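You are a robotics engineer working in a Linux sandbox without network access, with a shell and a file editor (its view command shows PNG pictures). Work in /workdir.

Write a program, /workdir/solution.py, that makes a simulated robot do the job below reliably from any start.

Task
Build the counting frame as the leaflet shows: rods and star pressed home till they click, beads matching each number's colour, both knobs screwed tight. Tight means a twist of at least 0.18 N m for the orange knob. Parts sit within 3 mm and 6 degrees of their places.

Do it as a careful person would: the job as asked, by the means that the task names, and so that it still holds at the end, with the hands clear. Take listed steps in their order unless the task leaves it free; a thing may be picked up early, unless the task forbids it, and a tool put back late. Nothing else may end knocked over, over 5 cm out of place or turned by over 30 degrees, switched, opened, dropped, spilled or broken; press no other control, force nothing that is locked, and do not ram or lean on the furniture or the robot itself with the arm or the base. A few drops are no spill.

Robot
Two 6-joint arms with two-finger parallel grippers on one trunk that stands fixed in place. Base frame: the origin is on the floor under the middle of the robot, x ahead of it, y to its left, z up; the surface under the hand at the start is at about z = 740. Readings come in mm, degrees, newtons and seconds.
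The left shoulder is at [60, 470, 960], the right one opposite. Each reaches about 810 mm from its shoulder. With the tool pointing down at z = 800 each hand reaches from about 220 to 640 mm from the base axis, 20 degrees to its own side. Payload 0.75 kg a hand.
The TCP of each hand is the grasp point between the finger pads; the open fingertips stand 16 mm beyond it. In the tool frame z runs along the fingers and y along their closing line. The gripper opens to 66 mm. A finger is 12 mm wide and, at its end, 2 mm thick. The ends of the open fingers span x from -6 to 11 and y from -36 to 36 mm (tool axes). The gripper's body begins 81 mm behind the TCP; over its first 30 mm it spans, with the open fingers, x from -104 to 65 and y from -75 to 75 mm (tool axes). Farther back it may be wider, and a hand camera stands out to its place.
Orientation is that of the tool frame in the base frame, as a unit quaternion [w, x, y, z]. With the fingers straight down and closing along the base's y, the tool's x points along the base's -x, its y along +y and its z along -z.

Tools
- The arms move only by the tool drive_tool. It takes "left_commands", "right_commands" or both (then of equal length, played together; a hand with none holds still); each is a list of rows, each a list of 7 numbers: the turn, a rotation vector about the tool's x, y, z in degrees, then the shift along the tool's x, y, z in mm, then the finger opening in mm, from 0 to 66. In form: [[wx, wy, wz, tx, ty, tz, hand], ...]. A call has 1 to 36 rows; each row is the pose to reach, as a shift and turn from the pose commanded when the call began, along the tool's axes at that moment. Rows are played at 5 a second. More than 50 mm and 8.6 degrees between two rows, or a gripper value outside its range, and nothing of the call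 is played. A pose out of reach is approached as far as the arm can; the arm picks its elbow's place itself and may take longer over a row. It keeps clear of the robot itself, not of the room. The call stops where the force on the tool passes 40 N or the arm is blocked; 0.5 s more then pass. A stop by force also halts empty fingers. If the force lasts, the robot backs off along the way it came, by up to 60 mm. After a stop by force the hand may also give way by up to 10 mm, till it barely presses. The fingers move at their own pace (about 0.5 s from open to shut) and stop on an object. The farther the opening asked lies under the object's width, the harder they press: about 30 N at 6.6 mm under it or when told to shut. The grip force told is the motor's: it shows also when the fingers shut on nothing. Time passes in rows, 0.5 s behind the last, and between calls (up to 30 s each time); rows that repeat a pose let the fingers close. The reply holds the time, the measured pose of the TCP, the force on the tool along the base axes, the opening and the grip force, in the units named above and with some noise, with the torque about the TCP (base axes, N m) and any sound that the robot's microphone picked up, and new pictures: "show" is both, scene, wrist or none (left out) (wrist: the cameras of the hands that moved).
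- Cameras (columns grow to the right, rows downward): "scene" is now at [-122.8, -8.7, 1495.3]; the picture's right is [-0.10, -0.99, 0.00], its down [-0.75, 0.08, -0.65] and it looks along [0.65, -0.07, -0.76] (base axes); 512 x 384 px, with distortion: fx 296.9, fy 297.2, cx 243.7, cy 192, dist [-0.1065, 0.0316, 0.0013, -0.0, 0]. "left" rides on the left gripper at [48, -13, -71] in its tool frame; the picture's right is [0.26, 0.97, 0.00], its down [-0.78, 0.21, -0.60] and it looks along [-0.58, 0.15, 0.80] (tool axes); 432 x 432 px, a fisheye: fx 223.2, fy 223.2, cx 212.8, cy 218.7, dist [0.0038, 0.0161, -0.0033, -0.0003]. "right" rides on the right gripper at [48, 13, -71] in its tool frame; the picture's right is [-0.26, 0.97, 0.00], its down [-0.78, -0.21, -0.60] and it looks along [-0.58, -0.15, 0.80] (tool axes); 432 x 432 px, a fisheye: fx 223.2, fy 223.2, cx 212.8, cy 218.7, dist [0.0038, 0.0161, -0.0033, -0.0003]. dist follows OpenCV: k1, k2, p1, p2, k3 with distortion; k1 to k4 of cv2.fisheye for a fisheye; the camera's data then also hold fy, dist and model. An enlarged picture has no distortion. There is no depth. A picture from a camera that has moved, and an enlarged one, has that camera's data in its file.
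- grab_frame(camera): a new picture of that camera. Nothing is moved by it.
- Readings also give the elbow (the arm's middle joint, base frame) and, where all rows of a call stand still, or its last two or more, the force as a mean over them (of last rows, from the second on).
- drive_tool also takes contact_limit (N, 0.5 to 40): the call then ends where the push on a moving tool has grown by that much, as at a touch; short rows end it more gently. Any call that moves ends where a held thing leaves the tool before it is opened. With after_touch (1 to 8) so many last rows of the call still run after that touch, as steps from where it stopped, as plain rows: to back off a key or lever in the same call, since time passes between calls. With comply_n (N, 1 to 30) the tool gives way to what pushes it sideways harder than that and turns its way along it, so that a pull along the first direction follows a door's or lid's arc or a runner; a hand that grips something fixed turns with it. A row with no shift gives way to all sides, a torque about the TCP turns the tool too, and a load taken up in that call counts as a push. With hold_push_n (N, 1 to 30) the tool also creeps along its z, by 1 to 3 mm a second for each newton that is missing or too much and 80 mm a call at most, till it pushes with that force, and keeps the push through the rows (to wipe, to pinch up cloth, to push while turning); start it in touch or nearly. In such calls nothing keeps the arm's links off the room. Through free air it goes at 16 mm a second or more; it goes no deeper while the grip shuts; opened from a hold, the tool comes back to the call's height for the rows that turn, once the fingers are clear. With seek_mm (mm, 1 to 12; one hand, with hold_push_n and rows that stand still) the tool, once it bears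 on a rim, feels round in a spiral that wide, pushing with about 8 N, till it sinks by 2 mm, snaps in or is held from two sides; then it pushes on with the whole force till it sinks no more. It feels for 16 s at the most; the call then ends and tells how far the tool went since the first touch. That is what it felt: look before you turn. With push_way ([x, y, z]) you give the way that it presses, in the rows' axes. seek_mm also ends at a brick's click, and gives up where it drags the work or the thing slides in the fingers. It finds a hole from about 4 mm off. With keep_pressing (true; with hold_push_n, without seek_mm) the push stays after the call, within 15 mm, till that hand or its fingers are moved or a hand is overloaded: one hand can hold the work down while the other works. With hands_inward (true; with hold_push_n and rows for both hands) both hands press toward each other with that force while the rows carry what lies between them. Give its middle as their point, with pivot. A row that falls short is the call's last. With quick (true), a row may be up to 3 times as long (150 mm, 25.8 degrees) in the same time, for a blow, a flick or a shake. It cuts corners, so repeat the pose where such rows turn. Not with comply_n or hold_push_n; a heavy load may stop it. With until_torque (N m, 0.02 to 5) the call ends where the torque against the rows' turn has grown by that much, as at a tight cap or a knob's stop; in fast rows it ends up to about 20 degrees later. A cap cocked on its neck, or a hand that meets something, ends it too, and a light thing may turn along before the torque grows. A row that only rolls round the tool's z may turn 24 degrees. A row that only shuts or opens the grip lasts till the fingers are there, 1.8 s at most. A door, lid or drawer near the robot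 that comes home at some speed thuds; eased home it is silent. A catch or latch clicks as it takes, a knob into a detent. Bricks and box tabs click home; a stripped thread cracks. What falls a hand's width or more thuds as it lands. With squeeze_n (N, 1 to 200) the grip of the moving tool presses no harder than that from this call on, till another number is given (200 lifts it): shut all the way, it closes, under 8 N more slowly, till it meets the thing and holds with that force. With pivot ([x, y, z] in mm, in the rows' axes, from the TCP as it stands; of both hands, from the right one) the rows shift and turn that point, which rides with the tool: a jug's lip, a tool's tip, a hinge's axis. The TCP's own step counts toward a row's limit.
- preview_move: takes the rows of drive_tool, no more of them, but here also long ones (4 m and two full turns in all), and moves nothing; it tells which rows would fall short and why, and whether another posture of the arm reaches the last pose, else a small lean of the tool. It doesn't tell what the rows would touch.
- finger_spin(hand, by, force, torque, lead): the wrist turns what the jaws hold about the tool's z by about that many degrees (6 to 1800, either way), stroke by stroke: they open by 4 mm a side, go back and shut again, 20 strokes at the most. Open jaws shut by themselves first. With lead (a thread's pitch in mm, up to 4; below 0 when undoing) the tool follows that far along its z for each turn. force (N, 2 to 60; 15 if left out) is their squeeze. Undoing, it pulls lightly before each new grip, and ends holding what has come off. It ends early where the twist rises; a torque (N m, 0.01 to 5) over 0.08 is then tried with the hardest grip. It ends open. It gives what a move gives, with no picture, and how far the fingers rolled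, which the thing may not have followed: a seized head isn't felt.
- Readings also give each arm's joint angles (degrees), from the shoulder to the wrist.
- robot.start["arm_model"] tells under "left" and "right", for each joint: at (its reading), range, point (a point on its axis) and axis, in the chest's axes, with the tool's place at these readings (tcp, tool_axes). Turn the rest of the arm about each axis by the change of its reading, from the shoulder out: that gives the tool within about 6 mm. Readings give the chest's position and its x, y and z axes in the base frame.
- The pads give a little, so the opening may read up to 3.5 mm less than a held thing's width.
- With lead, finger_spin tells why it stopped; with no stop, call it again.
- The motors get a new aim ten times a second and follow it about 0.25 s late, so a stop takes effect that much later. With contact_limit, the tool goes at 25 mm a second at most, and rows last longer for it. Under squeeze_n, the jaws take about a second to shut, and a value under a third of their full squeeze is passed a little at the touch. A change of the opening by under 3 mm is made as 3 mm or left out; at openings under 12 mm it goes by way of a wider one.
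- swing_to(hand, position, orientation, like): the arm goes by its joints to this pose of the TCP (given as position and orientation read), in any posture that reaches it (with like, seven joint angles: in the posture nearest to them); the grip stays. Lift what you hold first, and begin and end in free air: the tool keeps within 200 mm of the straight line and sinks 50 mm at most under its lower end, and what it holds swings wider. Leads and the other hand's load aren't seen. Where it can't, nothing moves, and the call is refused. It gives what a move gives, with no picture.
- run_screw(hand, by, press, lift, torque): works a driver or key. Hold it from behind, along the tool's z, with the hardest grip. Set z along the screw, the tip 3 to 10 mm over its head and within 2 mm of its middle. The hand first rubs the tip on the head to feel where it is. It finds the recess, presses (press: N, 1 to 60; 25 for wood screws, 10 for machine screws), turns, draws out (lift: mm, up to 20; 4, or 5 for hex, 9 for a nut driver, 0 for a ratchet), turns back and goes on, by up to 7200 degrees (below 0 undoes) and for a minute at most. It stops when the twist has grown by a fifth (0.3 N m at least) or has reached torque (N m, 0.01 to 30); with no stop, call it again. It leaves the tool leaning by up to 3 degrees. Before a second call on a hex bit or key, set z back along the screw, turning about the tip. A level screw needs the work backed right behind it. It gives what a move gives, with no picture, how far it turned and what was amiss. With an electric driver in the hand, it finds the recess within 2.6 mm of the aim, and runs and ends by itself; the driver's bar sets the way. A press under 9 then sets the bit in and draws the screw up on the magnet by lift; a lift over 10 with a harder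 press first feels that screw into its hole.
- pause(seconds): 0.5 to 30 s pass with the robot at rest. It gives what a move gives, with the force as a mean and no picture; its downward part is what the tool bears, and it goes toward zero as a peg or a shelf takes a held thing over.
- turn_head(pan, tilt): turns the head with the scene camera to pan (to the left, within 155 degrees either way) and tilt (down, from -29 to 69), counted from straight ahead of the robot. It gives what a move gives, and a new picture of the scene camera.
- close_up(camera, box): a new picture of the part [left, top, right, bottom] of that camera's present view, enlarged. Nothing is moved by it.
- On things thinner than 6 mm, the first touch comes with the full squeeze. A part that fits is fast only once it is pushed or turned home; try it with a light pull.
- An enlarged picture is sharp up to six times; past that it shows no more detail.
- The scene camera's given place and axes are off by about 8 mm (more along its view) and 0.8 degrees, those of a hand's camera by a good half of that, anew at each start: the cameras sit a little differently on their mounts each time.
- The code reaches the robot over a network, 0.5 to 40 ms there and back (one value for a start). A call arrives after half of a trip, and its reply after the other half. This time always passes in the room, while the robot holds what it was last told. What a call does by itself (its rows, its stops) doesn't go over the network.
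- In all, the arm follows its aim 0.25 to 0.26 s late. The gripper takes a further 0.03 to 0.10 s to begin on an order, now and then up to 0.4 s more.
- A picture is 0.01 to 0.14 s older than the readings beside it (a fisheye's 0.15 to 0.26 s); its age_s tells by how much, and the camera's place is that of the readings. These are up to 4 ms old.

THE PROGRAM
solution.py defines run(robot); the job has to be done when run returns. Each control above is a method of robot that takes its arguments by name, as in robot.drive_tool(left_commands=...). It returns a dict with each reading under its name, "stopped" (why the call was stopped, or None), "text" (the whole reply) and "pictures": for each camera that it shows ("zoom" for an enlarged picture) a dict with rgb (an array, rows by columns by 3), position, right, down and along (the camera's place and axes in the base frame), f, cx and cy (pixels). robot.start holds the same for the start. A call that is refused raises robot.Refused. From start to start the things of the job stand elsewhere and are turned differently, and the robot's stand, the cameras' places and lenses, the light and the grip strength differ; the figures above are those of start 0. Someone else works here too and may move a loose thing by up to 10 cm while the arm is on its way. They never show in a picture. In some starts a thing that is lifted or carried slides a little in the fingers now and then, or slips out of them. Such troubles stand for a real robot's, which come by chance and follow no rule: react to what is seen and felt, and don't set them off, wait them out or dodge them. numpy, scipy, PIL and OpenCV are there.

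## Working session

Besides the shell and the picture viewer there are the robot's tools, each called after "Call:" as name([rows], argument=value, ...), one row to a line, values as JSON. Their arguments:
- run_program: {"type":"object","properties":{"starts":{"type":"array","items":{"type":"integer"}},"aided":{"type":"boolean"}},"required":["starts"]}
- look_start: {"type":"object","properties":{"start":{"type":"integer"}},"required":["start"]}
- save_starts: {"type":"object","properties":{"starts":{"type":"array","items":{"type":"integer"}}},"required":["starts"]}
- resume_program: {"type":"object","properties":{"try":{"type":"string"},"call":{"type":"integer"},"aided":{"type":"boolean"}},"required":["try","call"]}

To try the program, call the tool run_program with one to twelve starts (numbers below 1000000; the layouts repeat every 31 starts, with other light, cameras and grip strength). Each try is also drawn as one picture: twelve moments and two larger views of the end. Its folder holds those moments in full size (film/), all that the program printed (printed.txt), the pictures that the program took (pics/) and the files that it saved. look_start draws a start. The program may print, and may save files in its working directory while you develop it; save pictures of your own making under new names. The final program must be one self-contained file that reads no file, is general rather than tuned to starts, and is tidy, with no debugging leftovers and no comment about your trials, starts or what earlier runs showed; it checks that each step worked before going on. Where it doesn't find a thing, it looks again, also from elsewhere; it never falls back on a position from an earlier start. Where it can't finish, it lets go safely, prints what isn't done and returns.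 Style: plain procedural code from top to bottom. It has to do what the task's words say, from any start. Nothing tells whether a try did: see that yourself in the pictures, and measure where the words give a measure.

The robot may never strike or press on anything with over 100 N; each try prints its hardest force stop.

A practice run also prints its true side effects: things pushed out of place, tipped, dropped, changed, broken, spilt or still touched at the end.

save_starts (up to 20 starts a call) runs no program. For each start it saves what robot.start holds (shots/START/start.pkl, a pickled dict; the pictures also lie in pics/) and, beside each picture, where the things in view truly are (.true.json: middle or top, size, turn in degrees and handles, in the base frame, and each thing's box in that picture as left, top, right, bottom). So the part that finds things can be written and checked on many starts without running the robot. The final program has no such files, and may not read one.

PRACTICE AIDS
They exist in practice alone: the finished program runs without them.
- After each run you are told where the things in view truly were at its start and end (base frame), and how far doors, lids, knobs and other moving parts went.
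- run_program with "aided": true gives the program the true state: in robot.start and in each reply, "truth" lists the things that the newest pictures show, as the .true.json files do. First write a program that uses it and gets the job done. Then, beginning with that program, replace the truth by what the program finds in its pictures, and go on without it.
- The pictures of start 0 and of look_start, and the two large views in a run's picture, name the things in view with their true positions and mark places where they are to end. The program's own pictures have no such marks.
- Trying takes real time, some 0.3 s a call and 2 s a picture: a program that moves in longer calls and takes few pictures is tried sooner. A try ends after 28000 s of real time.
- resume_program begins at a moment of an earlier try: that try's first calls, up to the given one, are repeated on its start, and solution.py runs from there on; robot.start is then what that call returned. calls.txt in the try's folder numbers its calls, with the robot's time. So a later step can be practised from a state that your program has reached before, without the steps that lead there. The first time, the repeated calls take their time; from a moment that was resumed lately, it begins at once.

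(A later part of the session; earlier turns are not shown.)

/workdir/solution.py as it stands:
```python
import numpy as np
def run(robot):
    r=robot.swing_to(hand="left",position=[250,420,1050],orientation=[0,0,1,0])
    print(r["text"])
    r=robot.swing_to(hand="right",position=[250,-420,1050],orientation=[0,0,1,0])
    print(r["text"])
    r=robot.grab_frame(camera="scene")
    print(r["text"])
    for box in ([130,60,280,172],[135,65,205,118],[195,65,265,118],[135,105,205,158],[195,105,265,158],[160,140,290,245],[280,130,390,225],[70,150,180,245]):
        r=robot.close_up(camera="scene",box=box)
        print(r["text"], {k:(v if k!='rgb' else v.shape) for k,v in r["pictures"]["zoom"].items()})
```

View /workdir/view/a.png

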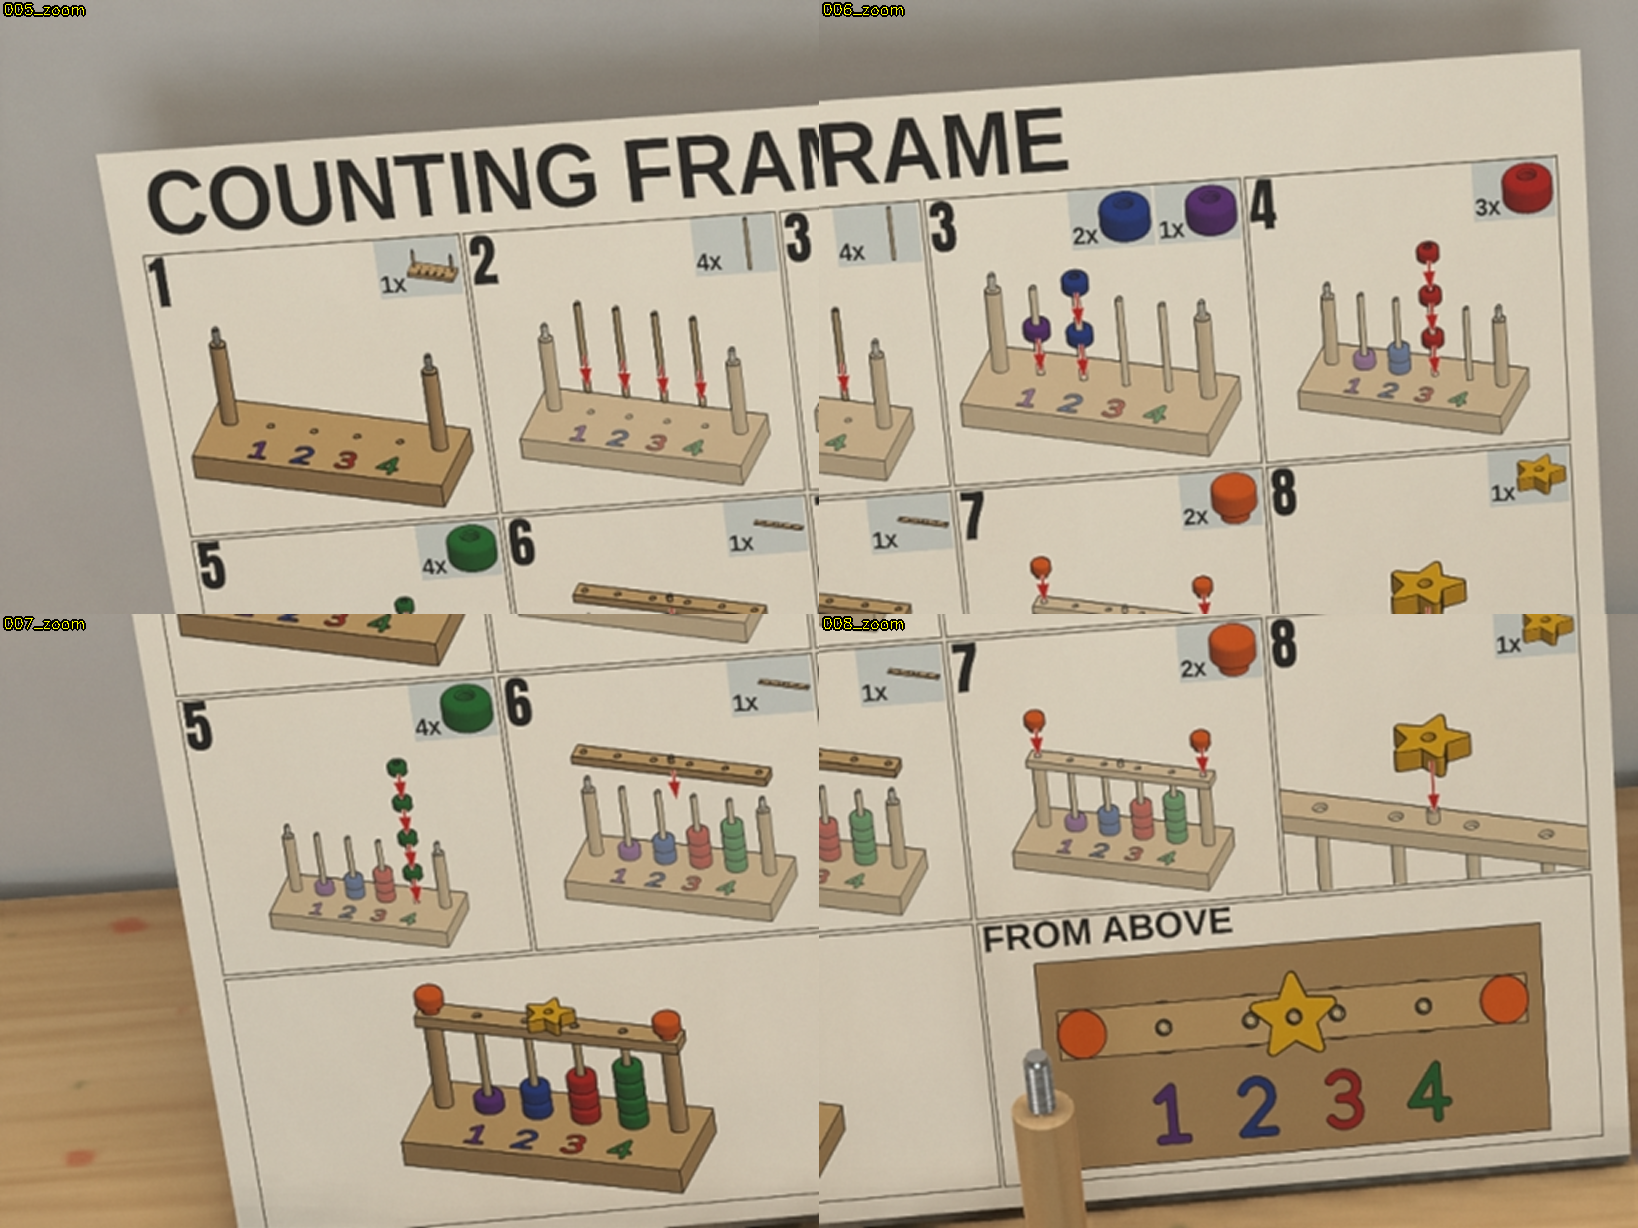

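View /workdir/view/b.png

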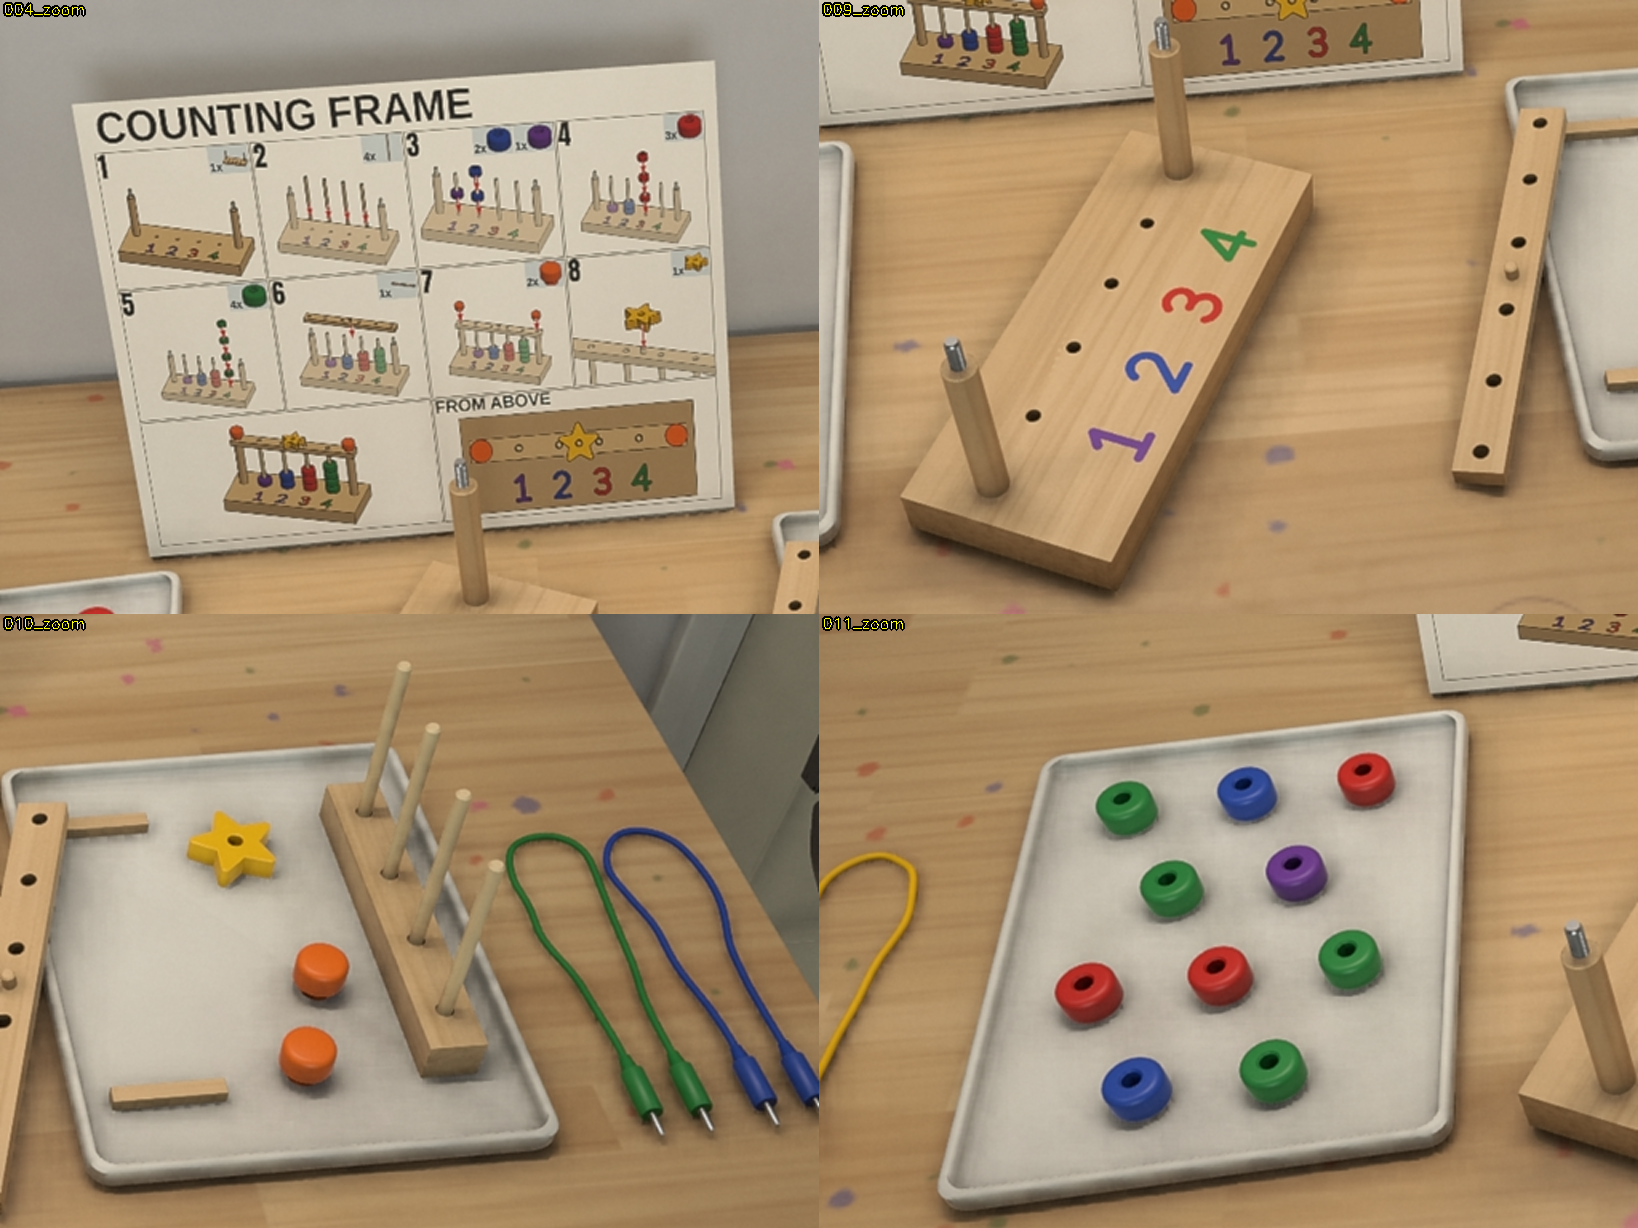

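```bash
cd /workdir; python3 - <<'E'
import json,pickle,numpy as np
names=set()
for i in range(20):
    T={}
    for c in ('scene','left','right'):
        for t in json.load(open(f'shots/{i}/pics/000_{c}.true.json'))['things']:
            T[(t['name'],tuple(t['centre']))]=t; names.add(t['name'])
    s=pickle.load(open(f'shots/{i}/start.pkl','rb'))
    f=lambda n:[t for t in T.values() if t['name']==n]
    b=f('counting frame base')[0]; r=f('top rail'); rods=f('bead rod'); be=np.array([t['centre'] for t in T.values() if 'bead' in t['name'] and 'rod' not in t['name']])
    print(i,'base',b['centre'],b['yaw'],b['foot_top_z'],'rail',[(t['centre'],t['yaw'],t['tilt']) for t in r],'rods',[t['centre'][:2] for t in rods][::3],'beads',len(be),be.min(0)[:2],be.max(0)[:2],'f',s['pictures']['scene']['f'],s['pictures']['left']['f'],s['pictures']['right']['f'],s['pictures']['scene']['position'])
print(names)
E
```

```text
0 base [506.0, 61.0, 813.0] -25.0 [740.0, 887.0] rail [([524.0, -163.0, 761.0], -17.0, 12)] rods [[476.0, -383.0], [626.0, -384.0]] beads 10 [434. 275.] [638. 414.] f 296.9 223.2 223.2 [-122.8   -8.7 1495.3]
1 base [565.0, 29.0, 813.0] -102.0 [740.0, 887.0] rail [([365.0, -94.0, 750.0], -81.0, 0)] rods [[485.0, -378.0], [635.0, -378.0]] beads 10 [433. 304.] [639. 447.] f 294.1 223.2 223.2 [-1.2090e+02  5.0000e-01  1.4975e+03]
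2 base [495.0, 56.0, 813.0] -30.0 [740.0, 887.0] rail [([548.0, -223.0, 763.0], 2.0, 0)] rods [[479.0, -374.0], [629.0, -368.0]] beads 10 [442. 289.] [647. 430.] f 304.6 223.2 223.2 [-122.2   -8.5 1496.2]
3 base [517.0, -68.0, 813.0] 145.0 [740.0, 887.0] rail [([560.0, -330.0, 763.0], 0.0, 0)] rods [[485.0, -478.0], [635.0, -478.0]] beads 10 [461. 194.] [659. 326.] f 306.9 223.2 223.2 [-1.264e+02 -8.000e-01  1.490e+03]
4 base [497.0, 54.0, 813.0] -24.0 [740.0, 887.0] rail [([560.0, -230.0, 763.0], 0.0, 0)] rods [[485.0, -378.0], [635.0, -378.0]] beads 10 [441. 286.] [641. 421.] f 288.6 223.2 223.2 [-125.     4.7 1491.9]
5 base [523.0, 56.0, 813.0] -171.0 [740.0, 887.0] rail [([499.0, -130.0, 750.0], 7.0, 0)] rods [[473.0, -383.0], [623.0, -392.0]] beads 10 [461. 294.] [659. 426.] f 239.5 223.2 223.2 [-122.2   -5.8 1495.9]
6 base [545.0, 72.0, 813.0] -97.0 [740.0, 887.0] rail [([543.0, -192.0, 765.0], 165.0, 2)] rods [[485.0, -378.0], [635.0, -378.0]] beads 10 [438. 294.] [637. 427.] f 264.0 223.2 223.2 [-118.9    6.8 1500.9]
7 base [554.0, -99.0, 813.0] -83.0 [740.0, 887.0] rail [([561.0, -339.0, 763.0], -3.0, 0)] rods [[479.0, -483.0]] beads 10 [461. 194.] [659. 326.] f 288.0 223.2 223.2 [-126.    -8.6 1491.1]
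8 base [553.0, 83.0, 813.0] -65.0 [740.0, 887.0] rail [([559.0, -411.0, 752.0], 179.0, 9)] rods [[485.0, -328.0], [635.0, -328.0]] beads 10 [461. 344.] [659. 476.] f 258.9 223.2 223.2 [-130.9   -7.1 1485.1]
9 base [506.0, 12.0, 813.0] -48.0 [740.0, 887.0] rail [([560.0, -230.0, 763.0], 0.0, 0)] rods [[485.0, -378.0], [635.0, -378.0]] beads 10 [461. 294.] [659. 426.] f 271.1 223.2 223.2 [-116.2  -10.6 1506.4]
10 base [527.0, -12.0, 813.0] -89.0 [740.0, 887.0] rail [([560.0, -280.0, 763.0], 0.0, 0)] rods [[485.0, -428.0], [635.0, -428.0]] beads 10 [434. 263.] [635. 399.] f 296.1 223.2 223.2 [-115.9   -7.4 1506.5]
11 base [585.0, 20.0, 813.0] 91.0 [740.0, 887.0] rail [([533.0, -225.0, 765.0], 168.0, 1)] rods [[470.0, -389.0], [619.0, -402.0]] beads 10 [450. 299.] [653. 439.] f 223.2 223.2 223.2 [-117.9    6.5 1502.7]
12 base [508.0, -14.0, 813.0] -162.0 [740.0, 887.0] rail [([560.0, -330.0, 763.0], 0.0, 0)] rods [[485.0, -478.0], [635.0, -478.0]] beads 10 [461. 194.] [659. 326.] f 281.9 223.2 223.2 [-127.9  -12.4 1489.3]
13 base [545.0, -2.0, 813.0] -171.0 [740.0, 887.0] rail [([589.0, -213.0, 761.0], -21.0, 9)] rods [[530.0, -441.0], [680.0, -438.0]] beads 10 [487. 223.] [697. 372.] f 260.6 223.2 223.2 [-122.6   -5.1 1495.2]
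14 base [536.0, 103.0, 813.0] -126.0 [740.0, 887.0] rail [([503.0, -116.0, 764.0], -117.0, 6)] rods [[480.0, -328.0], [629.0, -328.0]] beads 10 [461. 344.] [659. 476.] f 264.4 223.2 223.2 [-121.8   -2.8 1496.3]
15 base [502.0, 24.0, 813.0] 18.0 [740.0, 887.0] rail [([494.0, -151.0, 750.0], 178.0, 0)] rods [[482.0, -396.0], [632.0, -396.0]] beads 10 [451. 295.] [652. 430.] f 235.7 223.2 223.2 [-119.8    4.5 1499.3]
16 base [527.0, -33.0, 813.0] 50.0 [740.0, 887.0] rail [([533.0, -212.0, 757.0], -179.0, 35)] rods [[485.0, -428.0], [635.0, -428.0]] beads 10 [441. 239.] [641. 374.] f 225.1 223.2 223.2 [-129.4  -18.  1488.8]
17 base [503.0, 41.0, 813.0] -84.0 [740.0, 887.0] rail [([511.0, -451.0, 761.0], -13.0, 9)] rods [[485.0, -378.0], [635.0, -378.0]] beads 10 [451. 286.] [653. 425.] f 241.1 223.2 223.2 [-124.2  -16.6 1495.2]
18 base [513.0, 54.0, 813.0] -132.0 [740.0, 887.0] rail [([535.0, -205.0, 765.0], -1.0, 0)] rods [[476.0, -378.0], [626.0, -382.0]] beads 10 [435. 319.] [635. 455.] f 236.4 223.2 223.2 [-115.2    9.3 1508.1]
19 base [495.0, 37.0, 813.0] -66.0 [740.0, 887.0] rail [([555.0, -236.0, 763.0], -2.0, 0)] rods [[475.0, -381.0], [625.0, -386.0]] beads 10 [436. 284.] [644. 430.] f 257.0 223.2 223.2 [-127.8   10.8 1489.2]
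{'blue bead', 'orange knob', 'bead rod', 'green bead', 'counting frame base', 'red bead', 'purple bead', 'top rail'}
```

Call:
save_starts(starts=[31,32,33,34])

```text
shots/31: start.pkl, pics/000_scene.true.json, pics/000_right.true.json, pics/000_left.true.json
shots/32: start.pkl, pics/000_scene.true.json, pics/000_right.true.json, pics/000_left.true.json
shots/33: start.pkl, pics/000_scene.true.json, pics/000_right.true.json, pics/000_left.true.json
shots/34: start.pkl, pics/000_scene.true.json, pics/000_right.true.json, pics/000_left.true.json
```

```bash
cd /workdir; cat shots/1/pics/*.true.json | python3 -c "
import sys,re
print(re.findall(r'\{\"name\": \"orange knob.*?\}',sys.stdin.read()))"; grep -l "orange knob" shots/*/pics/*.json | head -3; grep -ho '{"name": "orange knob[^}]*}' shots/*/pics/*.json | head -3
cat > lib0.py <<'E'
import numpy as np, pickle
from scipy.spatial.transform import Rotation as Rot
np.set_printoptions(precision=2,suppress=True,linewidth=200)
def q2R(q): return Rot.from_quat([q[1],q[2],q[3],q[0]]).as_matrix()
def R2q(R):
    q=Rot.from_matrix(R).as_quat(); return [float(q[3]),float(q[0]),float(q[1]),float(q[2])]
def rv(v): return Rot.from_rotvec(np.radians(v)).as_matrix()
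def lg(R): return np.degrees(Rot.from_matrix(R).as_rotvec())
DOWN=np.diag([-1.,1,-1])
def pose(r,h): return np.array(r[h+'_position'],float), q2R(r[h+'_orientation'])
def lookR(h,p,tilt=0,roll=0,az=None):
    s=np.array([60,470 if h=='left' else -470]); d=np.array(p[:2])-s
    a=np.degrees(np.arctan2(d[1],d[0])) if az is None else az
    return rv([0,0,a])@rv([0,-tilt,0])@DOWN@rv([0,0,roll])
E
cat lib0.py > solution.py; cat >> solution.py <<'E'
import time
def run(robot):
    h='left'
    def show(tag,r,p0=None,R0=None):
        p,R=pose(r,h)
        print(tag,'t',r['clock'],'dp',p-p0,'dR',lg(R@R0.T),'F',r[h+'_ft_force'],'M',r[h+'_moment'],r['stopped'])
    P=np.array([400,200,900.]);R0=DOWN
    r=robot.swing_to(hand=h,position=list(P),orientation=R2q(R0)); show('swing',r,P,R0)
    r=robot.pause(seconds=1); show('pause',r,P,R0)
    r=robot.pause(seconds=3); show('pause',r,P,R0)
    print(r['text'])
    C=P.copy()
    def step(d,n=1,hold=0):
        d=np.array(d,float); C[:]+=d
        rows=[[0,0,0,*(R0.T@d*(i+1)/n),66] for i in range(n)]; rows+=[rows[-1]]*hold
        r=robot.drive_tool(left_commands=[[float(x) for x in w] for w in rows]); show(f'cmd {C-P}',r,P,R0); return r
    for ax in range(3):
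        e=np.eye(3)[ax]
        for k in range(8): step(e*1)
        for k in range(12): step(-e*1)
        for k in range(2): r=step(e*2)
    print(r['text'])
    for k in range(3):
        step([0,0,40],2,2); step([0,0,-40],2,2)
    for k in range(2):
        step([0,0,40],10,2); step([0,0,-40],10,2)
    step([30,0,0],2); step([-30,0,0],2); step([0,30,0],2); step([0,-30,0],2)
    for k in range(3):
        t=time.time(); r=robot.grab_frame(camera='left'); print('pic',time.time()-t, r['text'])
    print(r.keys(), {k:v for k,v in r['pictures']['left'].items() if k!='rgb'})
E
```

```text
[]
shots/7/pics/000_left.true.json
shots/7/pics/000_right.true.json
shots/7/pics/000_scene.true.json
{"name": "orange knob", "centre": [468.0, -409.0, 757.0], "size": [28.0, 28.0, 24.0], "yaw": -93.0, "tilt": 0, "foot_top_z": [745.0, 769.0], "box": [-25, 143, -10, 161]}
{"name": "orange knob", "centre": [468.0, -409.0, 757.0], "size": [28.0, 28.0, 24.0], "yaw": -93.0, "tilt": 0, "foot_top_z": [745.0, 769.0]}
{"name": "orange knob", "centre": [468.0, -409.0, 757.0], "size": [28.0, 28.0, 24.0], "yaw": -93.0, "tilt": 0, "foot_top_z": [745.0, 769.0], "box": [339, 175, 348, 184]}
```

Call:
run_program(starts=[0])

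```text
start 0: the program ran to its end; ended at 77 s after 86 calls; force stops 0; side effects: none; picture: runs/005_start0/film.png
truly, at the start (base frame, mm): counting frame base middle [506.0, 61.0, 813.0], turned -25.0 degrees; purple bead middle [570.0, 311.0, 754.0], turned -87.0 degrees; blue bead middle [434.0, 369.0, 754.0], turned -87.0 degrees; blue bead middle [634.0, 348.0, 754.0], turned -87.0 degrees; red bead middle [502.0, 340.0, 754.0], turned -87.0 degrees; red bead middle [638.0, 282.0, 754.0], turned -87.0 degrees; red bead middle [498.0, 406.0, 754.0], turned -87.0 degrees; green bead middle [438.0, 304.0, 754.0], turned -87.0 degrees; green bead middle [630.0, 414.0, 754.0], turned -87.0 degrees; green bead middle [506.0, 275.0, 754.0], turned -87.0 degrees; green bead middle [566.0, 377.0, 754.0], turned -87.0 degrees; top rail middle [524.0, -163.0, 761.0], turned -17.0 degrees; bead rod middle [476.0, -383.0, 812.0], turned -90.0 degrees; bead rod middle [526.0, -383.0, 812.0], turned -90.0 degrees; bead rod middle [576.0, -383.0, 812.0], turned -90.0 degrees; bead rod middle [626.0, -384.0, 812.0], turned -90.0 degrees
truly, at the end (base frame, mm): counting frame base middle [506.0, 61.0, 813.0], turned -25.0 degrees; purple bead middle [570.0, 311.0, 754.0], turned -87.0 degrees; blue bead middle [434.0, 369.0, 754.0], turned -87.0 degrees; blue bead middle [634.0, 348.0, 754.0], turned -87.0 degrees; red bead middle [502.0, 340.0, 754.0], turned -87.0 degrees; red bead middle [638.0, 282.0, 754.0], turned -87.0 degrees; red bead middle [498.0, 406.0, 754.0], turned -87.0 degrees; green bead middle [438.0, 304.0, 754.0], turned -87.0 degrees; green bead middle [630.0, 414.0, 754.0], turned -87.0 degrees; green bead middle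 [506.0, 275.0, 754.0], turned -87.0 degrees; green bead middle [566.0, 377.0, 754.0], turned -87.0 degrees; top rail middle [524.0, -163.0, 761.0], turned -17.0 degrees; bead rod middle [476.0, -383.0, 812.0], turned -90.0 degrees; bead rod middle [526.0, -383.0, 812.0], turned -90.0 degrees; bead rod middle [576.0, -383.0, 812.0], turned -90.0 degrees; bead rod middle [626.0, -384.0, 812.0], turned -90.0 degrees
w: [189.2, 368.1, 1217.9]
right_position: [275.4, -92.6, 1065.4]
right_orientation: [-0.002, -0.001, 1.0, -0.006]
right_ft_force: [0.4, 0.1, -0.6]
right_moment: [0.01, 0.0, -0.02]
right_opening: 66.0
right_grasp_force: 0.0
right_joint angles: [60.3, 15.8, 0.0, 68.0, 0.0, 97.0, 60.1]
right_elbow: [129.0, -349.1, 1233.0]
left joints allow a turn about the tool's z of: [210.0, -130.0]
chest position: [-0.1, -0.0, 960.0]
chest axes: [[1.0, 0.0, 0.0], [0.0, 1.0, 0.0], [0.0, 0.0, 1.0]]
head pan, tilt: [-5.8, 49.2]
cmd [ 0.  0. 40.] t 55.2 dp [-3.7  2.2 18.2] dR [1.83 2.18 0.  ] F [0.4, -0.1, -2.5] M [-0.05, -0.11, -0.02] None
cmd [0. 0. 0.] t 56.6 dp [-1.1  0.2 -0.8] dR [0.34 0.34 0.  ] F [1.1, -0.3, 1.3] M [0.07, 0.11, -0.01] None
cmd [ 0.  0. 40.] t 57.9 dp [-4.5  2.6 18.2] dR [1.83 2.18 0.  ] F [-0.1, 0.4, -2.3] M [-0.11, -0.12, 0.04] None
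cmd [0. 0. 0.] t 59.2 dp [-1.3  0.  -0.5] dR [0.23 0.23 0.  ] F [0.1, -0.4, 2.7] M [0.09, 0.13, -0.01] None
cmd [ 0.  0. 40.] t 60.5 dp [-4.4  2.8 18.6] dR [1.83 2.29 0.  ] F [-0.2, -0.8, -3.6] M [-0.11, -0.1, 0.0] None
cmd [0. 0. 0.] t 61.9 dp [-1.   0.  -0.4] dR [0.34 0.34 0.  ] F [0.5, -1.4, 1.7] M [0.12, 0.11, 0.01] None
cmd [ 0.  0. 40.] t 64.8 dp [-3.3  1.9 19. ] dR [1.83 2.18 0.  ] F [0.6, -0.8, -2.9] M [-0.1, -0.13, -0.01] None
cmd [0. 0. 0.] t 67.7 dp [-0.7  0.3 -0.8] dR [0.34 0.34 0.  ] F [1.5, -0.9, 3.3] M [0.1, 0.12, -0.01] None
cmd [ 0.  0. 40.] t 70.6 dp [-3.3  2.2 18.6] dR [1.83 2.18 0.11] F [0.0, -1.0, -3.4] M [-0.06, -0.12, 0.03] None
cmd [0. 0. 0.] t 73.5 dp [-0.6  0.2 -1. ] dR [0.34 0.34 0.  ] F [0.4, 0.1, 1.9] M [0.08, 0.11, 0.01] None
cmd [30.  0.  0.] t 74.5 dp [25.8  0.5 -4.7] dR [ 0.46  0.46 -0.11] F [-4.3, 3.1, -1.0] M [-0.07, -0.14, 0.0] None
cmd [0. 0. 0.] t 75.4 dp [ -1.4   3.1 -17.6] dR [ 1.6   2.06 -0.11] F [4.4, -3.8, 0.1] M [0.1, 0.1, -0.01] None
cmd [ 0. 30.  0.] t 76.3 dp [ -3.6  30.1 -16.5] dR [ 1.49  2.06 -0.11] F [4.7, -3.9, -0.5] M [0.08, 0.08, 0.0] None
cmd [0. 0. 0.] t 77.2 dp [-1.4  3.2 -4.5] dR [ 0.34  0.46 -0.11] F [-4.1, 3.4, -0.7] M [-0.05, -0.12, -0.01] None
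pic 0.4384140968322754 taken
pic 0.3626124858856201 taken
pic 0.30872392654418945 taken
dict_keys(['stopped', 'text', 'taken', 'pictures']) {'position': array([350.6, 190.3, 967.4]), 'right': array([-0.25,  0.97,  0.01]), 'down': array([0.78, 0.2 , 0.59]), 'along': array([ 0.57,  0.16, -0.81]), 'f': 223.2, 'cx': 212.8, 'cy': 218.7, 'fy': 223.2, 'dist': array([ 0.  ,  0.02, -0.  , -0.  ]), 'model': 'fisheye', 'age_s': 0.215}
```

```bash
cd /workdir; grep -E "^(swing|pause|cmd)" runs/005_start0/printed.txt | cut -c1-125 | head -70
```

```text
swing t 1.2 dp [-1.8 -1.2 -0.3] dR [ 0.34  0.34 -0.11] F [0.4, -0.4, 1.3] M [0.09, 0.13, -0.02] None
pause t 2.7 dp [-1.1 -0.6 -1.2] dR [0.34 0.34 0.  ] F [0.8, -0.6, 1.4] M [0.08, 0.07, -0.01] None
pause t 6.2 dp [-1.2  0.1 -2.3] dR [0.34 0.34 0.  ] F [-0.9, -0.7, 1.6] M [0.04, 0.11, 0.01] None
cmd [1. 0. 0.] t 6.9 dp [-1.3  0.2 -2.4] dR [0.34 0.34 0.  ] F [-0.2, -0.8, 1.9] M [0.07, 0.1, -0.02] None
cmd [2. 0. 0.] t 7.7 dp [-1.   0.6 -3.8] dR [ 0.46  0.46 -0.11] F [-4.0, 2.8, 0.3] M [-0.03, -0.01, 0.01] None
cmd [3. 0. 0.] t 8.4 dp [-0.8  0.6 -3.8] dR [0.46 0.46 0.  ] F [-3.4, 2.2, 0.3] M [0.01, -0.02, -0.01] None
cmd [4. 0. 0.] t 9.1 dp [ 0.2  1.4 -4.2] dR [ 0.46  0.57 -0.11] F [-4.6, 2.2, -0.6] M [-0.07, -0.05, 0.03] None
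cmd [5. 0. 0.] t 9.8 dp [ 1.1  1.2 -4.6] dR [ 0.46  0.57 -0.11] F [-4.1, 2.3, -0.5] M [-0.05, -0.04, 0.02] None
cmd [6. 0. 0.] t 10.5 dp [ 2.4  0.8 -4.4] dR [ 0.34  0.46 -0.11] F [-4.2, 2.9, 0.4] M [-0.11, -0.11, 0.02] None
cmd [7. 0. 0.] t 11.3 dp [ 3.6  0.4 -5. ] dR [ 0.34  0.46 -0.11] F [-4.0, 2.5, -0.7] M [-0.08, -0.09, 0.02] None
cmd [8. 0. 0.] t 12.0 dp [ 4.3  1.  -4.9] dR [ 0.34  0.46 -0.11] F [-4.7, 2.0, -0.1] M [-0.12, -0.17, 0.03] None
cmd [7. 0. 0.] t 12.7 dp [ 4.7  0.8 -4.6] dR [ 0.34  0.46 -0.11] F [-2.2, 1.9, -0.3] M [-0.11, -0.18, 0.02] None
cmd [6. 0. 0.] t 13.4 dp [ 4.8  0.8 -4.6] dR [ 0.34  0.46 -0.11] F [-1.6, 2.2, -0.3] M [-0.05, -0.08, -0.03] None
cmd [5. 0. 0.] t 14.1 dp [ 4.8  0.8 -4.7] dR [ 0.34  0.46 -0.11] F [-0.3, 0.6, 0.3] M [-0.04, -0.03, 0.01] None
cmd [4. 0. 0.] t 14.9 dp [ 4.6  0.9 -4.9] dR [ 0.46  0.46 -0.11] F [1.1, -1.4, 0.8] M [0.01, 0.02, 0.0] None
cmd [3. 0. 0.] t 15.6 dp [ 3.1  2.1 -6.2] dR [ 0.69  0.8  -0.11] F [2.6, -1.8, 0.0] M [0.08, 0.08, 0.0] None
cmd [2. 0. 0.] t 16.3 dp [ 1.7  2.8 -7.8] dR [ 0.8   1.03 -0.11] F [2.3, -1.8, 0.6] M [0.08, 0.13, -0.01] None
cmd [1. 0. 0.] t 17.0 dp [ 0.6  2.3 -8.6] dR [ 0.92  1.15 -0.11] F [3.2, -0.8, 1.6] M [0.1, 0.1, 0.04] None
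cmd [0. 0. 0.] t 17.8 dp [ -0.4   3.  -10.2] dR [ 1.03  1.15 -0.11] F [2.6, -2.2, 0.9] M [0.07, 0.12, -0.01] None
cmd [-1.  0.  0.] t 18.5 dp [ -2.2   2.1 -10.7] dR [ 1.15  1.26 -0.11] F [3.1, -1.6, 1.0] M [0.09, 0.11, -0.01] None
cmd [-2.  0.  0.] t 19.2 dp [ -2.8   3.  -11.5] dR [ 1.15  1.37 -0.11] F [2.8, -2.5, 0.6] M [0.08, 0.12, -0.03] None
cmd [-3.  0.  0.] t 19.9 dp [ -4.7   2.9 -13.2] dR [ 1.15  1.49 -0.11] F [4.4, -2.0, -0.3] M [0.12, 0.09, 0.01] None
cmd [-4.  0.  0.] t 20.6 dp [ -4.9   3.  -13.3] dR [ 1.26  1.49 -0.11] F [3.6, -1.8, 0.4] M [0.08, 0.14, 0.02] None
cmd [-2.  0.  0.] t 21.4 dp [ -4.9   2.9 -13.3] dR [ 1.26  1.49 -0.11] F [1.7, -1.3, -0.7] M [0.03, 0.08, 0.0] None
cmd [0. 0. 0.] t 22.1 dp [ -4.9   2.9 -13.1] dR [ 1.26  1.49 -0.11] F [-0.6, 1.7, -1.7] M [0.01, 0.01, 0.02] None
cmd [0. 1. 0.] t 22.8 dp [ -4.3   2.7 -12.7] dR [ 1.15  1.37 -0.11] F [-0.6, 0.1, -0.9] M [-0.01, -0.05, 0.05] None
cmd [0. 2. 0.] t 23.5 dp [ -4.1   2.8 -12.7] dR [1.15 1.37 0.  ] F [-1.2, 0.3, -0.6] M [-0.01, -0.06, 0.02] None
cmd [0. 3. 0.] t 24.2 dp [ -3.5   3.6 -12.6] dR [1.15 1.37 0.  ] F [-0.2, -0.1, -0.7] M [-0.05, -0.04, 0.02] None
cmd [0. 4. 0.] t 25.0 dp [ -3.1   4.3 -12.4] dR [1.15 1.37 0.  ] F [0.8, -1.3, -1.1] M [0.08, 0.08, -0.01] None
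cmd [0. 5. 0.] t 25.7 dp [ -3.2   4.8 -12.6] dR [ 1.15  1.49 -0.11] F [2.1, -3.8, -0.8] M [0.04, 0.05, 0.01] None
cmd [0. 6. 0.] t 26.4 dp [ -2.6   6.9 -13.5] dR [ 1.26  1.6  -0.11] F [3.6, -3.6, 0.1] M [0.03, 0.07, 0.01] None
cmd [0. 7. 0.] t 27.1 dp [ -2.6   7.  -13.5] dR [ 1.26  1.6  -0.11] F [2.9, -3.1, 0.2] M [0.04, 0.08, -0.01] None
cmd [0. 8. 0.] t 27.9 dp [ -3.3   9.  -14.9] dR [ 1.37  1.83 -0.11] F [4.4, -3.8, -1.2] M [0.04, 0.12, 0.03] None
cmd [0. 7. 0.] t 28.6 dp [ -3.3   9.  -14.9] dR [ 1.37  1.83 -0.11] F [2.5, -2.7, -0.3] M [0.07, 0.08, 0.02] None
cmd [0. 6. 0.] t 29.3 dp [ -3.3   9.  -14.8] dR [ 1.37  1.83 -0.11] F [2.5, -1.0, -0.1] M [0.0, 0.07, -0.02] None
cmd [0. 5. 0.] t 30.0 dp [ -3.3   9.  -14.7] dR [ 1.37  1.83 -0.11] F [1.1, -0.4, -2.0] M [0.0, -0.01, 0.02] None
cmd [0. 4. 0.] t 30.8 dp [ -3.5   8.5 -14.5] dR [ 1.37  1.72 -0.11] F [-0.5, 1.0, -2.0] M [-0.01, -0.03, -0.01] None
cmd [0. 3. 0.] t 31.5 dp [ -2.9   7.8 -14. ] dR [ 1.26  1.6  -0.11] F [-1.9, 2.3, -1.0] M [0.01, -0.03, 0.03] None
cmd [0. 2. 0.] t 32.2 dp [ -3.1   7.3 -13.7] dR [ 1.26  1.6  -0.11] F [-1.7, 0.3, -1.6] M [-0.08, -0.03, -0.01] None
cmd [0. 1. 0.] t 32.9 dp [ -3.1   5.2 -12.6] dR [ 1.15  1.37 -0.11] F [-1.6, 1.7, -1.9] M [-0.09, -0.08, 0.0] None
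cmd [0. 0. 0.] t 33.6 dp [ -2.4   3.9 -11.5] dR [ 1.03  1.15 -0.11] F [-2.0, 1.8, -2.0] M [-0.08, -0.09, 0.01] None
cmd [ 0. -1.  0.] t 34.4 dp [ -2.7   2.8 -11. ] dR [ 1.03  1.15 -0.11] F [-2.5, 2.2, -1.5] M [-0.09, -0.1, 0.0] None
cmd [ 0. -2.  0.] t 35.1 dp [-2.   1.9 -9.8] dR [ 0.92  1.03 -0.11] F [-1.8, 1.4, -0.7] M [-0.06, -0.11, 0.0] None
cmd [ 0. -3.  0.] t 35.8 dp [-2.4  0.3 -8.7] dR [ 0.8   1.03 -0.11] F [-3.2, 3.0, 0.0] M [-0.1, -0.1, -0.01] None
cmd [ 0. -4.  0.] t 36.5 dp [-2.1 -0.3 -8.2] dR [ 0.69  0.92 -0.11] F [-2.2, 3.0, -1.3] M [-0.14, -0.09, -0.01] None
cmd [ 0. -2.  0.] t 37.2 dp [-2.1 -0.4 -8.1] dR [ 0.69  0.92 -0.11] F [-2.5, 1.4, -0.2] M [-0.04, -0.06, 0.0] None
cmd [0. 0. 0.] t 38.0 dp [-2.1 -0.3 -8.1] dR [ 0.69  0.92 -0.11] F [1.3, -1.3, 1.1] M [0.03, 0.03, -0.02] None
cmd [0. 0. 1.] t 38.7 dp [-2.1 -0.2 -8.2] dR [ 0.69  0.92 -0.11] F [2.2, -0.7, 0.0] M [-0.01, -0.02, -0.01] None
cmd [0. 0. 2.] t 39.4 dp [-2.2 -0.2 -8.2] dR [ 0.8   0.92 -0.11] F [1.4, -0.3, -0.2] M [-0.09, -0.11, 0.0] None
cmd [0. 0. 3.] t 40.1 dp [-2.5  0.2 -8.2] dR [ 0.8   1.03 -0.11] F [0.1, -1.4, -0.5] M [-0.09, -0.12, 0.02] None
cmd [0. 0. 4.] t 40.8 dp [-2.9  0.6 -8.1] dR [ 1.03  1.26 -0.11] F [-0.6, 0.5, -0.8] M [-0.1, -0.09, -0.01] None
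cmd [0. 0. 5.] t 41.6 dp [-3.2  0.9 -8. ] dR [ 1.03  1.26 -0.11] F [0.0, 0.2, -1.0] M [-0.11, -0.1, 0.02] None
cmd [0. 0. 6.] t 42.3 dp [-3.6  1.1 -7.8] dR [1.15 1.37 0.  ] F [-1.7, 0.3, -1.0] M [-0.13, -0.12, 0.0] None
cmd [0. 0. 7.] t 43.0 dp [-3.8  1.4 -7.6] dR [1.26 1.49 0.  ] F [-0.2, 0.3, -1.5] M [-0.05, -0.11, -0.02] None
cmd [0. 0. 8.] t 43.7 dp [-3.7  1.4 -7.4] dR [1.26 1.49 0.  ] F [-0.4, 0.0, -1.6] M [-0.11, -0.1, 0.03] None
cmd [0. 0. 7.] t 44.5 dp [-3.4  1.4 -7.1] dR [1.26 1.49 0.  ] F [-0.6, 0.0, -0.9] M [-0.04, -0.09, 0.0] None
cmd [0. 0. 6.] t 45.2 dp [-3.4  1.4 -7. ] dR [1.26 1.49 0.  ] F [0.0, 0.2, -0.8] M [-0.02, -0.01, -0.01] None
cmd [0. 0. 5.] t 45.9 dp [-3.3  1.3 -6.9] dR [1.26 1.49 0.  ] F [0.6, -0.4, 0.9] M [0.02, 0.1, 0.02] None
cmd [0. 0. 4.] t 46.6 dp [-3.2  1.3 -6.8] dR [1.26 1.37 0.  ] F [0.4, -0.8, 0.1] M [0.12, 0.14, 0.01] None
cmd [0. 0. 3.] t 47.3 dp [-3.   1.  -6.9] dR [1.03 1.26 0.  ] F [1.6, -1.4, 0.5] M [0.06, 0.13, -0.01] None
cmd [0. 0. 2.] t 48.0 dp [-2.7  0.9 -6.9] dR [1.03 1.26 0.  ] F [1.0, -0.1, 0.3] M [0.11, 0.08, 0.0] None
cmd [0. 0. 1.] t 48.8 dp [-2.   0.7 -6.9] dR [0.92 1.03 0.  ] F [1.7, -0.7, 0.6] M [0.1, 0.13, -0.03] None
cmd [0. 0. 0.] t 49.5 dp [-2.4  0.6 -8. ] dR [0.8  1.03 0.  ] F [2.7, -2.3, 1.0] M [0.11, 0.1, 0.0] None
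cmd [ 0.  0. -1.] t 50.2 dp [-2.3  0.6 -8.1] dR [0.8  1.03 0.  ] F [0.7, -0.8, 0.2] M [0.09, 0.1, 0.01] None
cmd [ 0.  0. -2.] t 50.9 dp [-1.9  0.3 -8.2] dR [0.69 0.92 0.  ] F [1.8, -0.8, 0.4] M [0.08, 0.14, 0.01] None
cmd [ 0.  0. -3.] t 51.7 dp [-1.6  0.3 -8.6] dR [0.57 0.8  0.  ] F [2.2, -1.7, 2.0] M [0.1, 0.12, 0.01] None
cmd [ 0.  0. -4.] t 52.4 dp [-1.5  0.2 -9.1] dR [0.57 0.69 0.  ] F [1.8, -1.9, 1.2] M [0.12, 0.14, 0.01] None
cmd [ 0.  0. -2.] t 53.1 dp [-1.6  0.2 -8.9] dR [0.57 0.69 0.  ] F [-0.3, -0.3, 0.5] M [-0.05, -0.06, 0.02] None
cmd [0. 0. 0.] t 53.9 dp [-2.   0.6 -9. ] dR [0.69 0.8  0.  ] F [0.0, -0.7, -0.5] M [-0.07, -0.12, 0.0] None
cmd [ 0.  0. 40.] t 55.2 dp [-3.7  2.2 18.2] dR [1.83 2.18 0.  ] F [0.4, -0.1, -2.5] M [-0.05, -0.11, -0.02] None
```

```bash
cd /workdir; cat >> lib0.py <<'E'
def Rx(a): a=np.radians(a);c,s=np.cos(a),np.sin(a); return np.array([[1,0,0],[0,c,-s],[0,s,c]])
def Ry(a): a=np.radians(a);c,s=np.cos(a),np.sin(a); return np.array([[c,0,s],[0,1,0],[-s,0,c]])
def Rz(a): a=np.radians(a);c,s=np.cos(a),np.sin(a); return np.array([[c,-s,0],[s,c,0],[0,0,1]])
SH={'left':np.array([60.,470,960]),'right':np.array([60.,-470,960])}
def fk(h,a,full=False):
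    R0=Rz(a[0]);R1=R0@Ry(a[1]); e=SH[h]+R1@[60,0,300]; R2=R1@Ry(a[2]); w=e+R2[:,2]*300
    R3=R2@Rz(a[3]); R4=R3@Ry(a[4]); R=R4@Rz(a[5]); p=w+R[:,2]*200
    if not full: return p,R
    ax=[R0[:,2],R0[:,1],R0[:,1],R2[:,2],R3[:,1],R[:,2]]; o=[SH[h],SH[h],e,w,w,w]
    J=np.array([np.r_[np.cross(x,p-q),x] for x,q in zip(ax,o)]).T
    return p,R,e,w,J
def ik(h,p,R):
    w=p-R[:,2]*200-SH[h]; a0=np.degrees(np.arctan2(w[1],w[0])); r=np.hypot(w[0],w[1]); d=np.hypot(r,w[2]); L=np.hypot(60,300); b=np.degrees(np.arctan2(60,300))
    c=(d*d-L*L-300**2)/(2*L*300)
    if abs(c)>1: return None
    k=np.arccos(c); a1=np.degrees(np.arctan2(r,w[2])-np.arctan2(300*np.sin(k),L+300*np.cos(k)))-b; a2=np.degrees(k)+b
    M=(Rz(a0)@Ry(a1+a2)).T@R
    return np.array([a0,a1,a2,np.degrees(np.arctan2(M[1,2],M[0,2])),np.degrees(np.arccos(M[2,2])),np.degrees(np.arctan2(M[2,1],-M[2,0]))])
def joints(r,h):
    j=np.array(r[h+'_joint angles'],float)[[0,1,3,4,5,6]]
    return j*([-1,1,1,-1,1,-1] if h=='left' else 1)
def row(C,T,g):
    return [float(x) for x in (*lg(C[1].T@T[1]),*(C[1].T@(T[0]-C[0])),g)]
def slim(r): return {k:v for k,v in r.items() if k not in('text',)}
E
cat lib0.py > solution.py; cat >> solution.py <<'E'
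def run(robot):
    D=[]
    for h in ('left','right'):
        s=1 if h=='left' else -1
        for P,tilt in (([250,420,1000],0),([400,200,980],0),([560,330,960],0),([300,150,900],0),([600,150,1000],40)):
            P=np.array(P,float)*[1,s,1]; R0=lookR(h,P,tilt); a=ik(h,P,R0)
            r=robot.swing_to(hand=h,position=list(map(float,P)),orientation=R2q(R0)); C=(P,R0)
            D.append((h,a,r))
            for d,n in [(3,3),(-3,4),(3,4),(2,1),(1.5,1),(1,1),(0.5,1),(0,1),(-.5,1),(-1,1),(-1.5,1),(-2,1),(-1,1),(0,1),(.5,1),(1,1),(1.1,1),(1.2,1),(1.3,1),(1.4,1)]:
                a0=D[-1][1]; b=a+d*np.array([1,1,-1,1,1,1]); rows=[row(C,fk(h,a0+(b-a0)*(i+1)/n),66) for i in range(n)]
                r=robot.drive_tool(**{h+'_commands':rows+rows[-1:]}); C=fk(h,b); D.append((h,b,r))
        robot.swing_to(hand=h,position=[250,420*s,1050],orientation=[0,0,1,0])
    pickle.dump(D,open('d1.pkl','wb'))
E
```

```text
(no output)
```

Call:
run_program(starts=[0,1])

```text
start 0: the program ran to its end; ended at 220 s after 212 calls; force stops 0; side effects: none; picture: runs/006_start0/film.png
truly, at the start (base frame, mm): counting frame base middle [506.0, 61.0, 813.0], turned -25.0 degrees; purple bead middle [570.0, 311.0, 754.0], turned -87.0 degrees; blue bead middle [434.0, 369.0, 754.0], turned -87.0 degrees; blue bead middle [634.0, 348.0, 754.0], turned -87.0 degrees; red bead middle [502.0, 340.0, 754.0], turned -87.0 degrees; red bead middle [638.0, 282.0, 754.0], turned -87.0 degrees; red bead middle [498.0, 406.0, 754.0], turned -87.0 degrees; green bead middle [438.0, 304.0, 754.0], turned -87.0 degrees; green bead middle [630.0, 414.0, 754.0], turned -87.0 degrees; green bead middle [506.0, 275.0, 754.0], turned -87.0 degrees; green bead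 middle [566.0, 377.0, 754.0], turned -87.0 degrees; top rail middle [524.0, -163.0, 761.0], turned -17.0 degrees; bead rod middle [476.0, -383.0, 812.0], turned -90.0 degrees; bead rod middle [526.0, -383.0, 812.0], turned -90.0 degrees; bead rod middle [576.0, -383.0, 812.0], turned -90.0 degrees; bead rod middle [626.0, -384.0, 812.0], turned -90.0 degrees
truly, at the end (base frame, mm): counting frame base middle [506.0, 61.0, 813.0], turned -25.0 degrees; purple bead middle [570.0, 311.0, 754.0], turned -87.0 degrees; blue bead middle [434.0, 369.0, 754.0], turned -87.0 degrees; blue bead middle [634.0, 348.0, 754.0], turned -87.0 degrees; red bead middle [502.0, 340.0, 754.0], turned -87.0 degrees; red bead middle [638.0, 282.0, 754.0], turned -87.0 degrees; red bead middle [498.0, 406.0, 754.0], turned -87.0 degrees; green bead middle [438.0, 304.0, 754.0], turned -87.0 degrees; green bead middle [630.0, 414.0, 754.0], turned -87.0 degrees; green bead middle [506.0, 275.0, 754.0], turned -87.0 degrees; green bead middle [566.0, 377.0, 754.0], turned -87.0 degrees; top rail middle [524.0, -163.0, 761.0], turned -17.0 degrees; bead rod middle [476.0, -383.0, 812.0], turned -90.0 degrees; bead rod middle [526.0, -383.0, 812.0], turned -90.0 degrees; bead rod middle [576.0, -383.0, 812.0], turned -90.0 degrees; bead rod middle [626.0, -384.0, 812.0], turned -90.0 degrees

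start 1: the program ran to its end; ended at 219 s after 212 calls; force stops 0; side effects: none; picture: runs/006_start1/film.png
truly, at the start (base frame, mm): counting frame base middle [565.0, 29.0, 813.0], turned -102.0 degrees; purple bead middle [564.0, 343.0, 754.0], turned -95.0 degrees; blue bead middle [438.0, 420.0, 754.0], turned -95.0 degrees; blue bead middle [633.0, 370.0, 754.0], turned -95.0 degrees; red bead middle [501.0, 381.0, 754.0], turned -95.0 degrees; red bead middle [627.0, 304.0, 754.0], turned -95.0 degrees; red bead middle [507.0, 447.0, 754.0], turned -95.0 degrees; green bead middle [433.0, 354.0, 754.0], turned -95.0 degrees; green bead middle [639.0, 436.0, 754.0], turned -95.0 degrees; green bead middle [496.0, 316.0, 754.0], turned -95.0 degrees; green bead middle [580.0, 417.0, 754.0], turned -148.0 degrees; top rail middle [365.0, -94.0, 750.0], turned -81.0 degrees; bead rod middle [485.0, -378.0, 812.0], turned -90.0 degrees; bead rod middle [535.0, -378.0, 812.0], turned -90.0 degrees; bead rod middle [585.0, -378.0, 812.0], turned -90.0 degrees; bead rod middle [635.0, -378.0, 812.0], turned -90.0 degrees
truly, at the end (base frame, mm): counting frame base middle [565.0, 29.0, 813.0], turned -102.0 degrees; purple bead middle [564.0, 343.0, 754.0], turned -95.0 degrees; blue bead middle [438.0, 420.0, 754.0], turned -95.0 degrees; blue bead middle [633.0, 370.0, 754.0], turned -95.0 degrees; red bead middle [501.0, 381.0, 754.0], turned -95.0 degrees; red bead middle [627.0, 304.0, 754.0], turned -95.0 degrees; red bead middle [507.0, 447.0, 754.0], turned -95.0 degrees; green bead middle [433.0, 354.0, 754.0], turned -95.0 degrees; green bead middle [639.0, 436.0, 754.0], turned -95.0 degrees; green bead middle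 [496.0, 316.0, 754.0], turned -95.0 degrees; green bead middle [580.0, 417.0, 754.0], turned -148.0 degrees; top rail middle [365.0, -94.0, 750.0], turned -81.0 degrees; bead rod middle [485.0, -378.0, 812.0], turned -90.0 degrees; bead rod middle [535.0, -378.0, 812.0], turned -90.0 degrees; bead rod middle [585.0, -378.0, 812.0], turned -90.0 degrees; bead rod middle [635.0, -378.0, 812.0], turned -90.0 degrees
```

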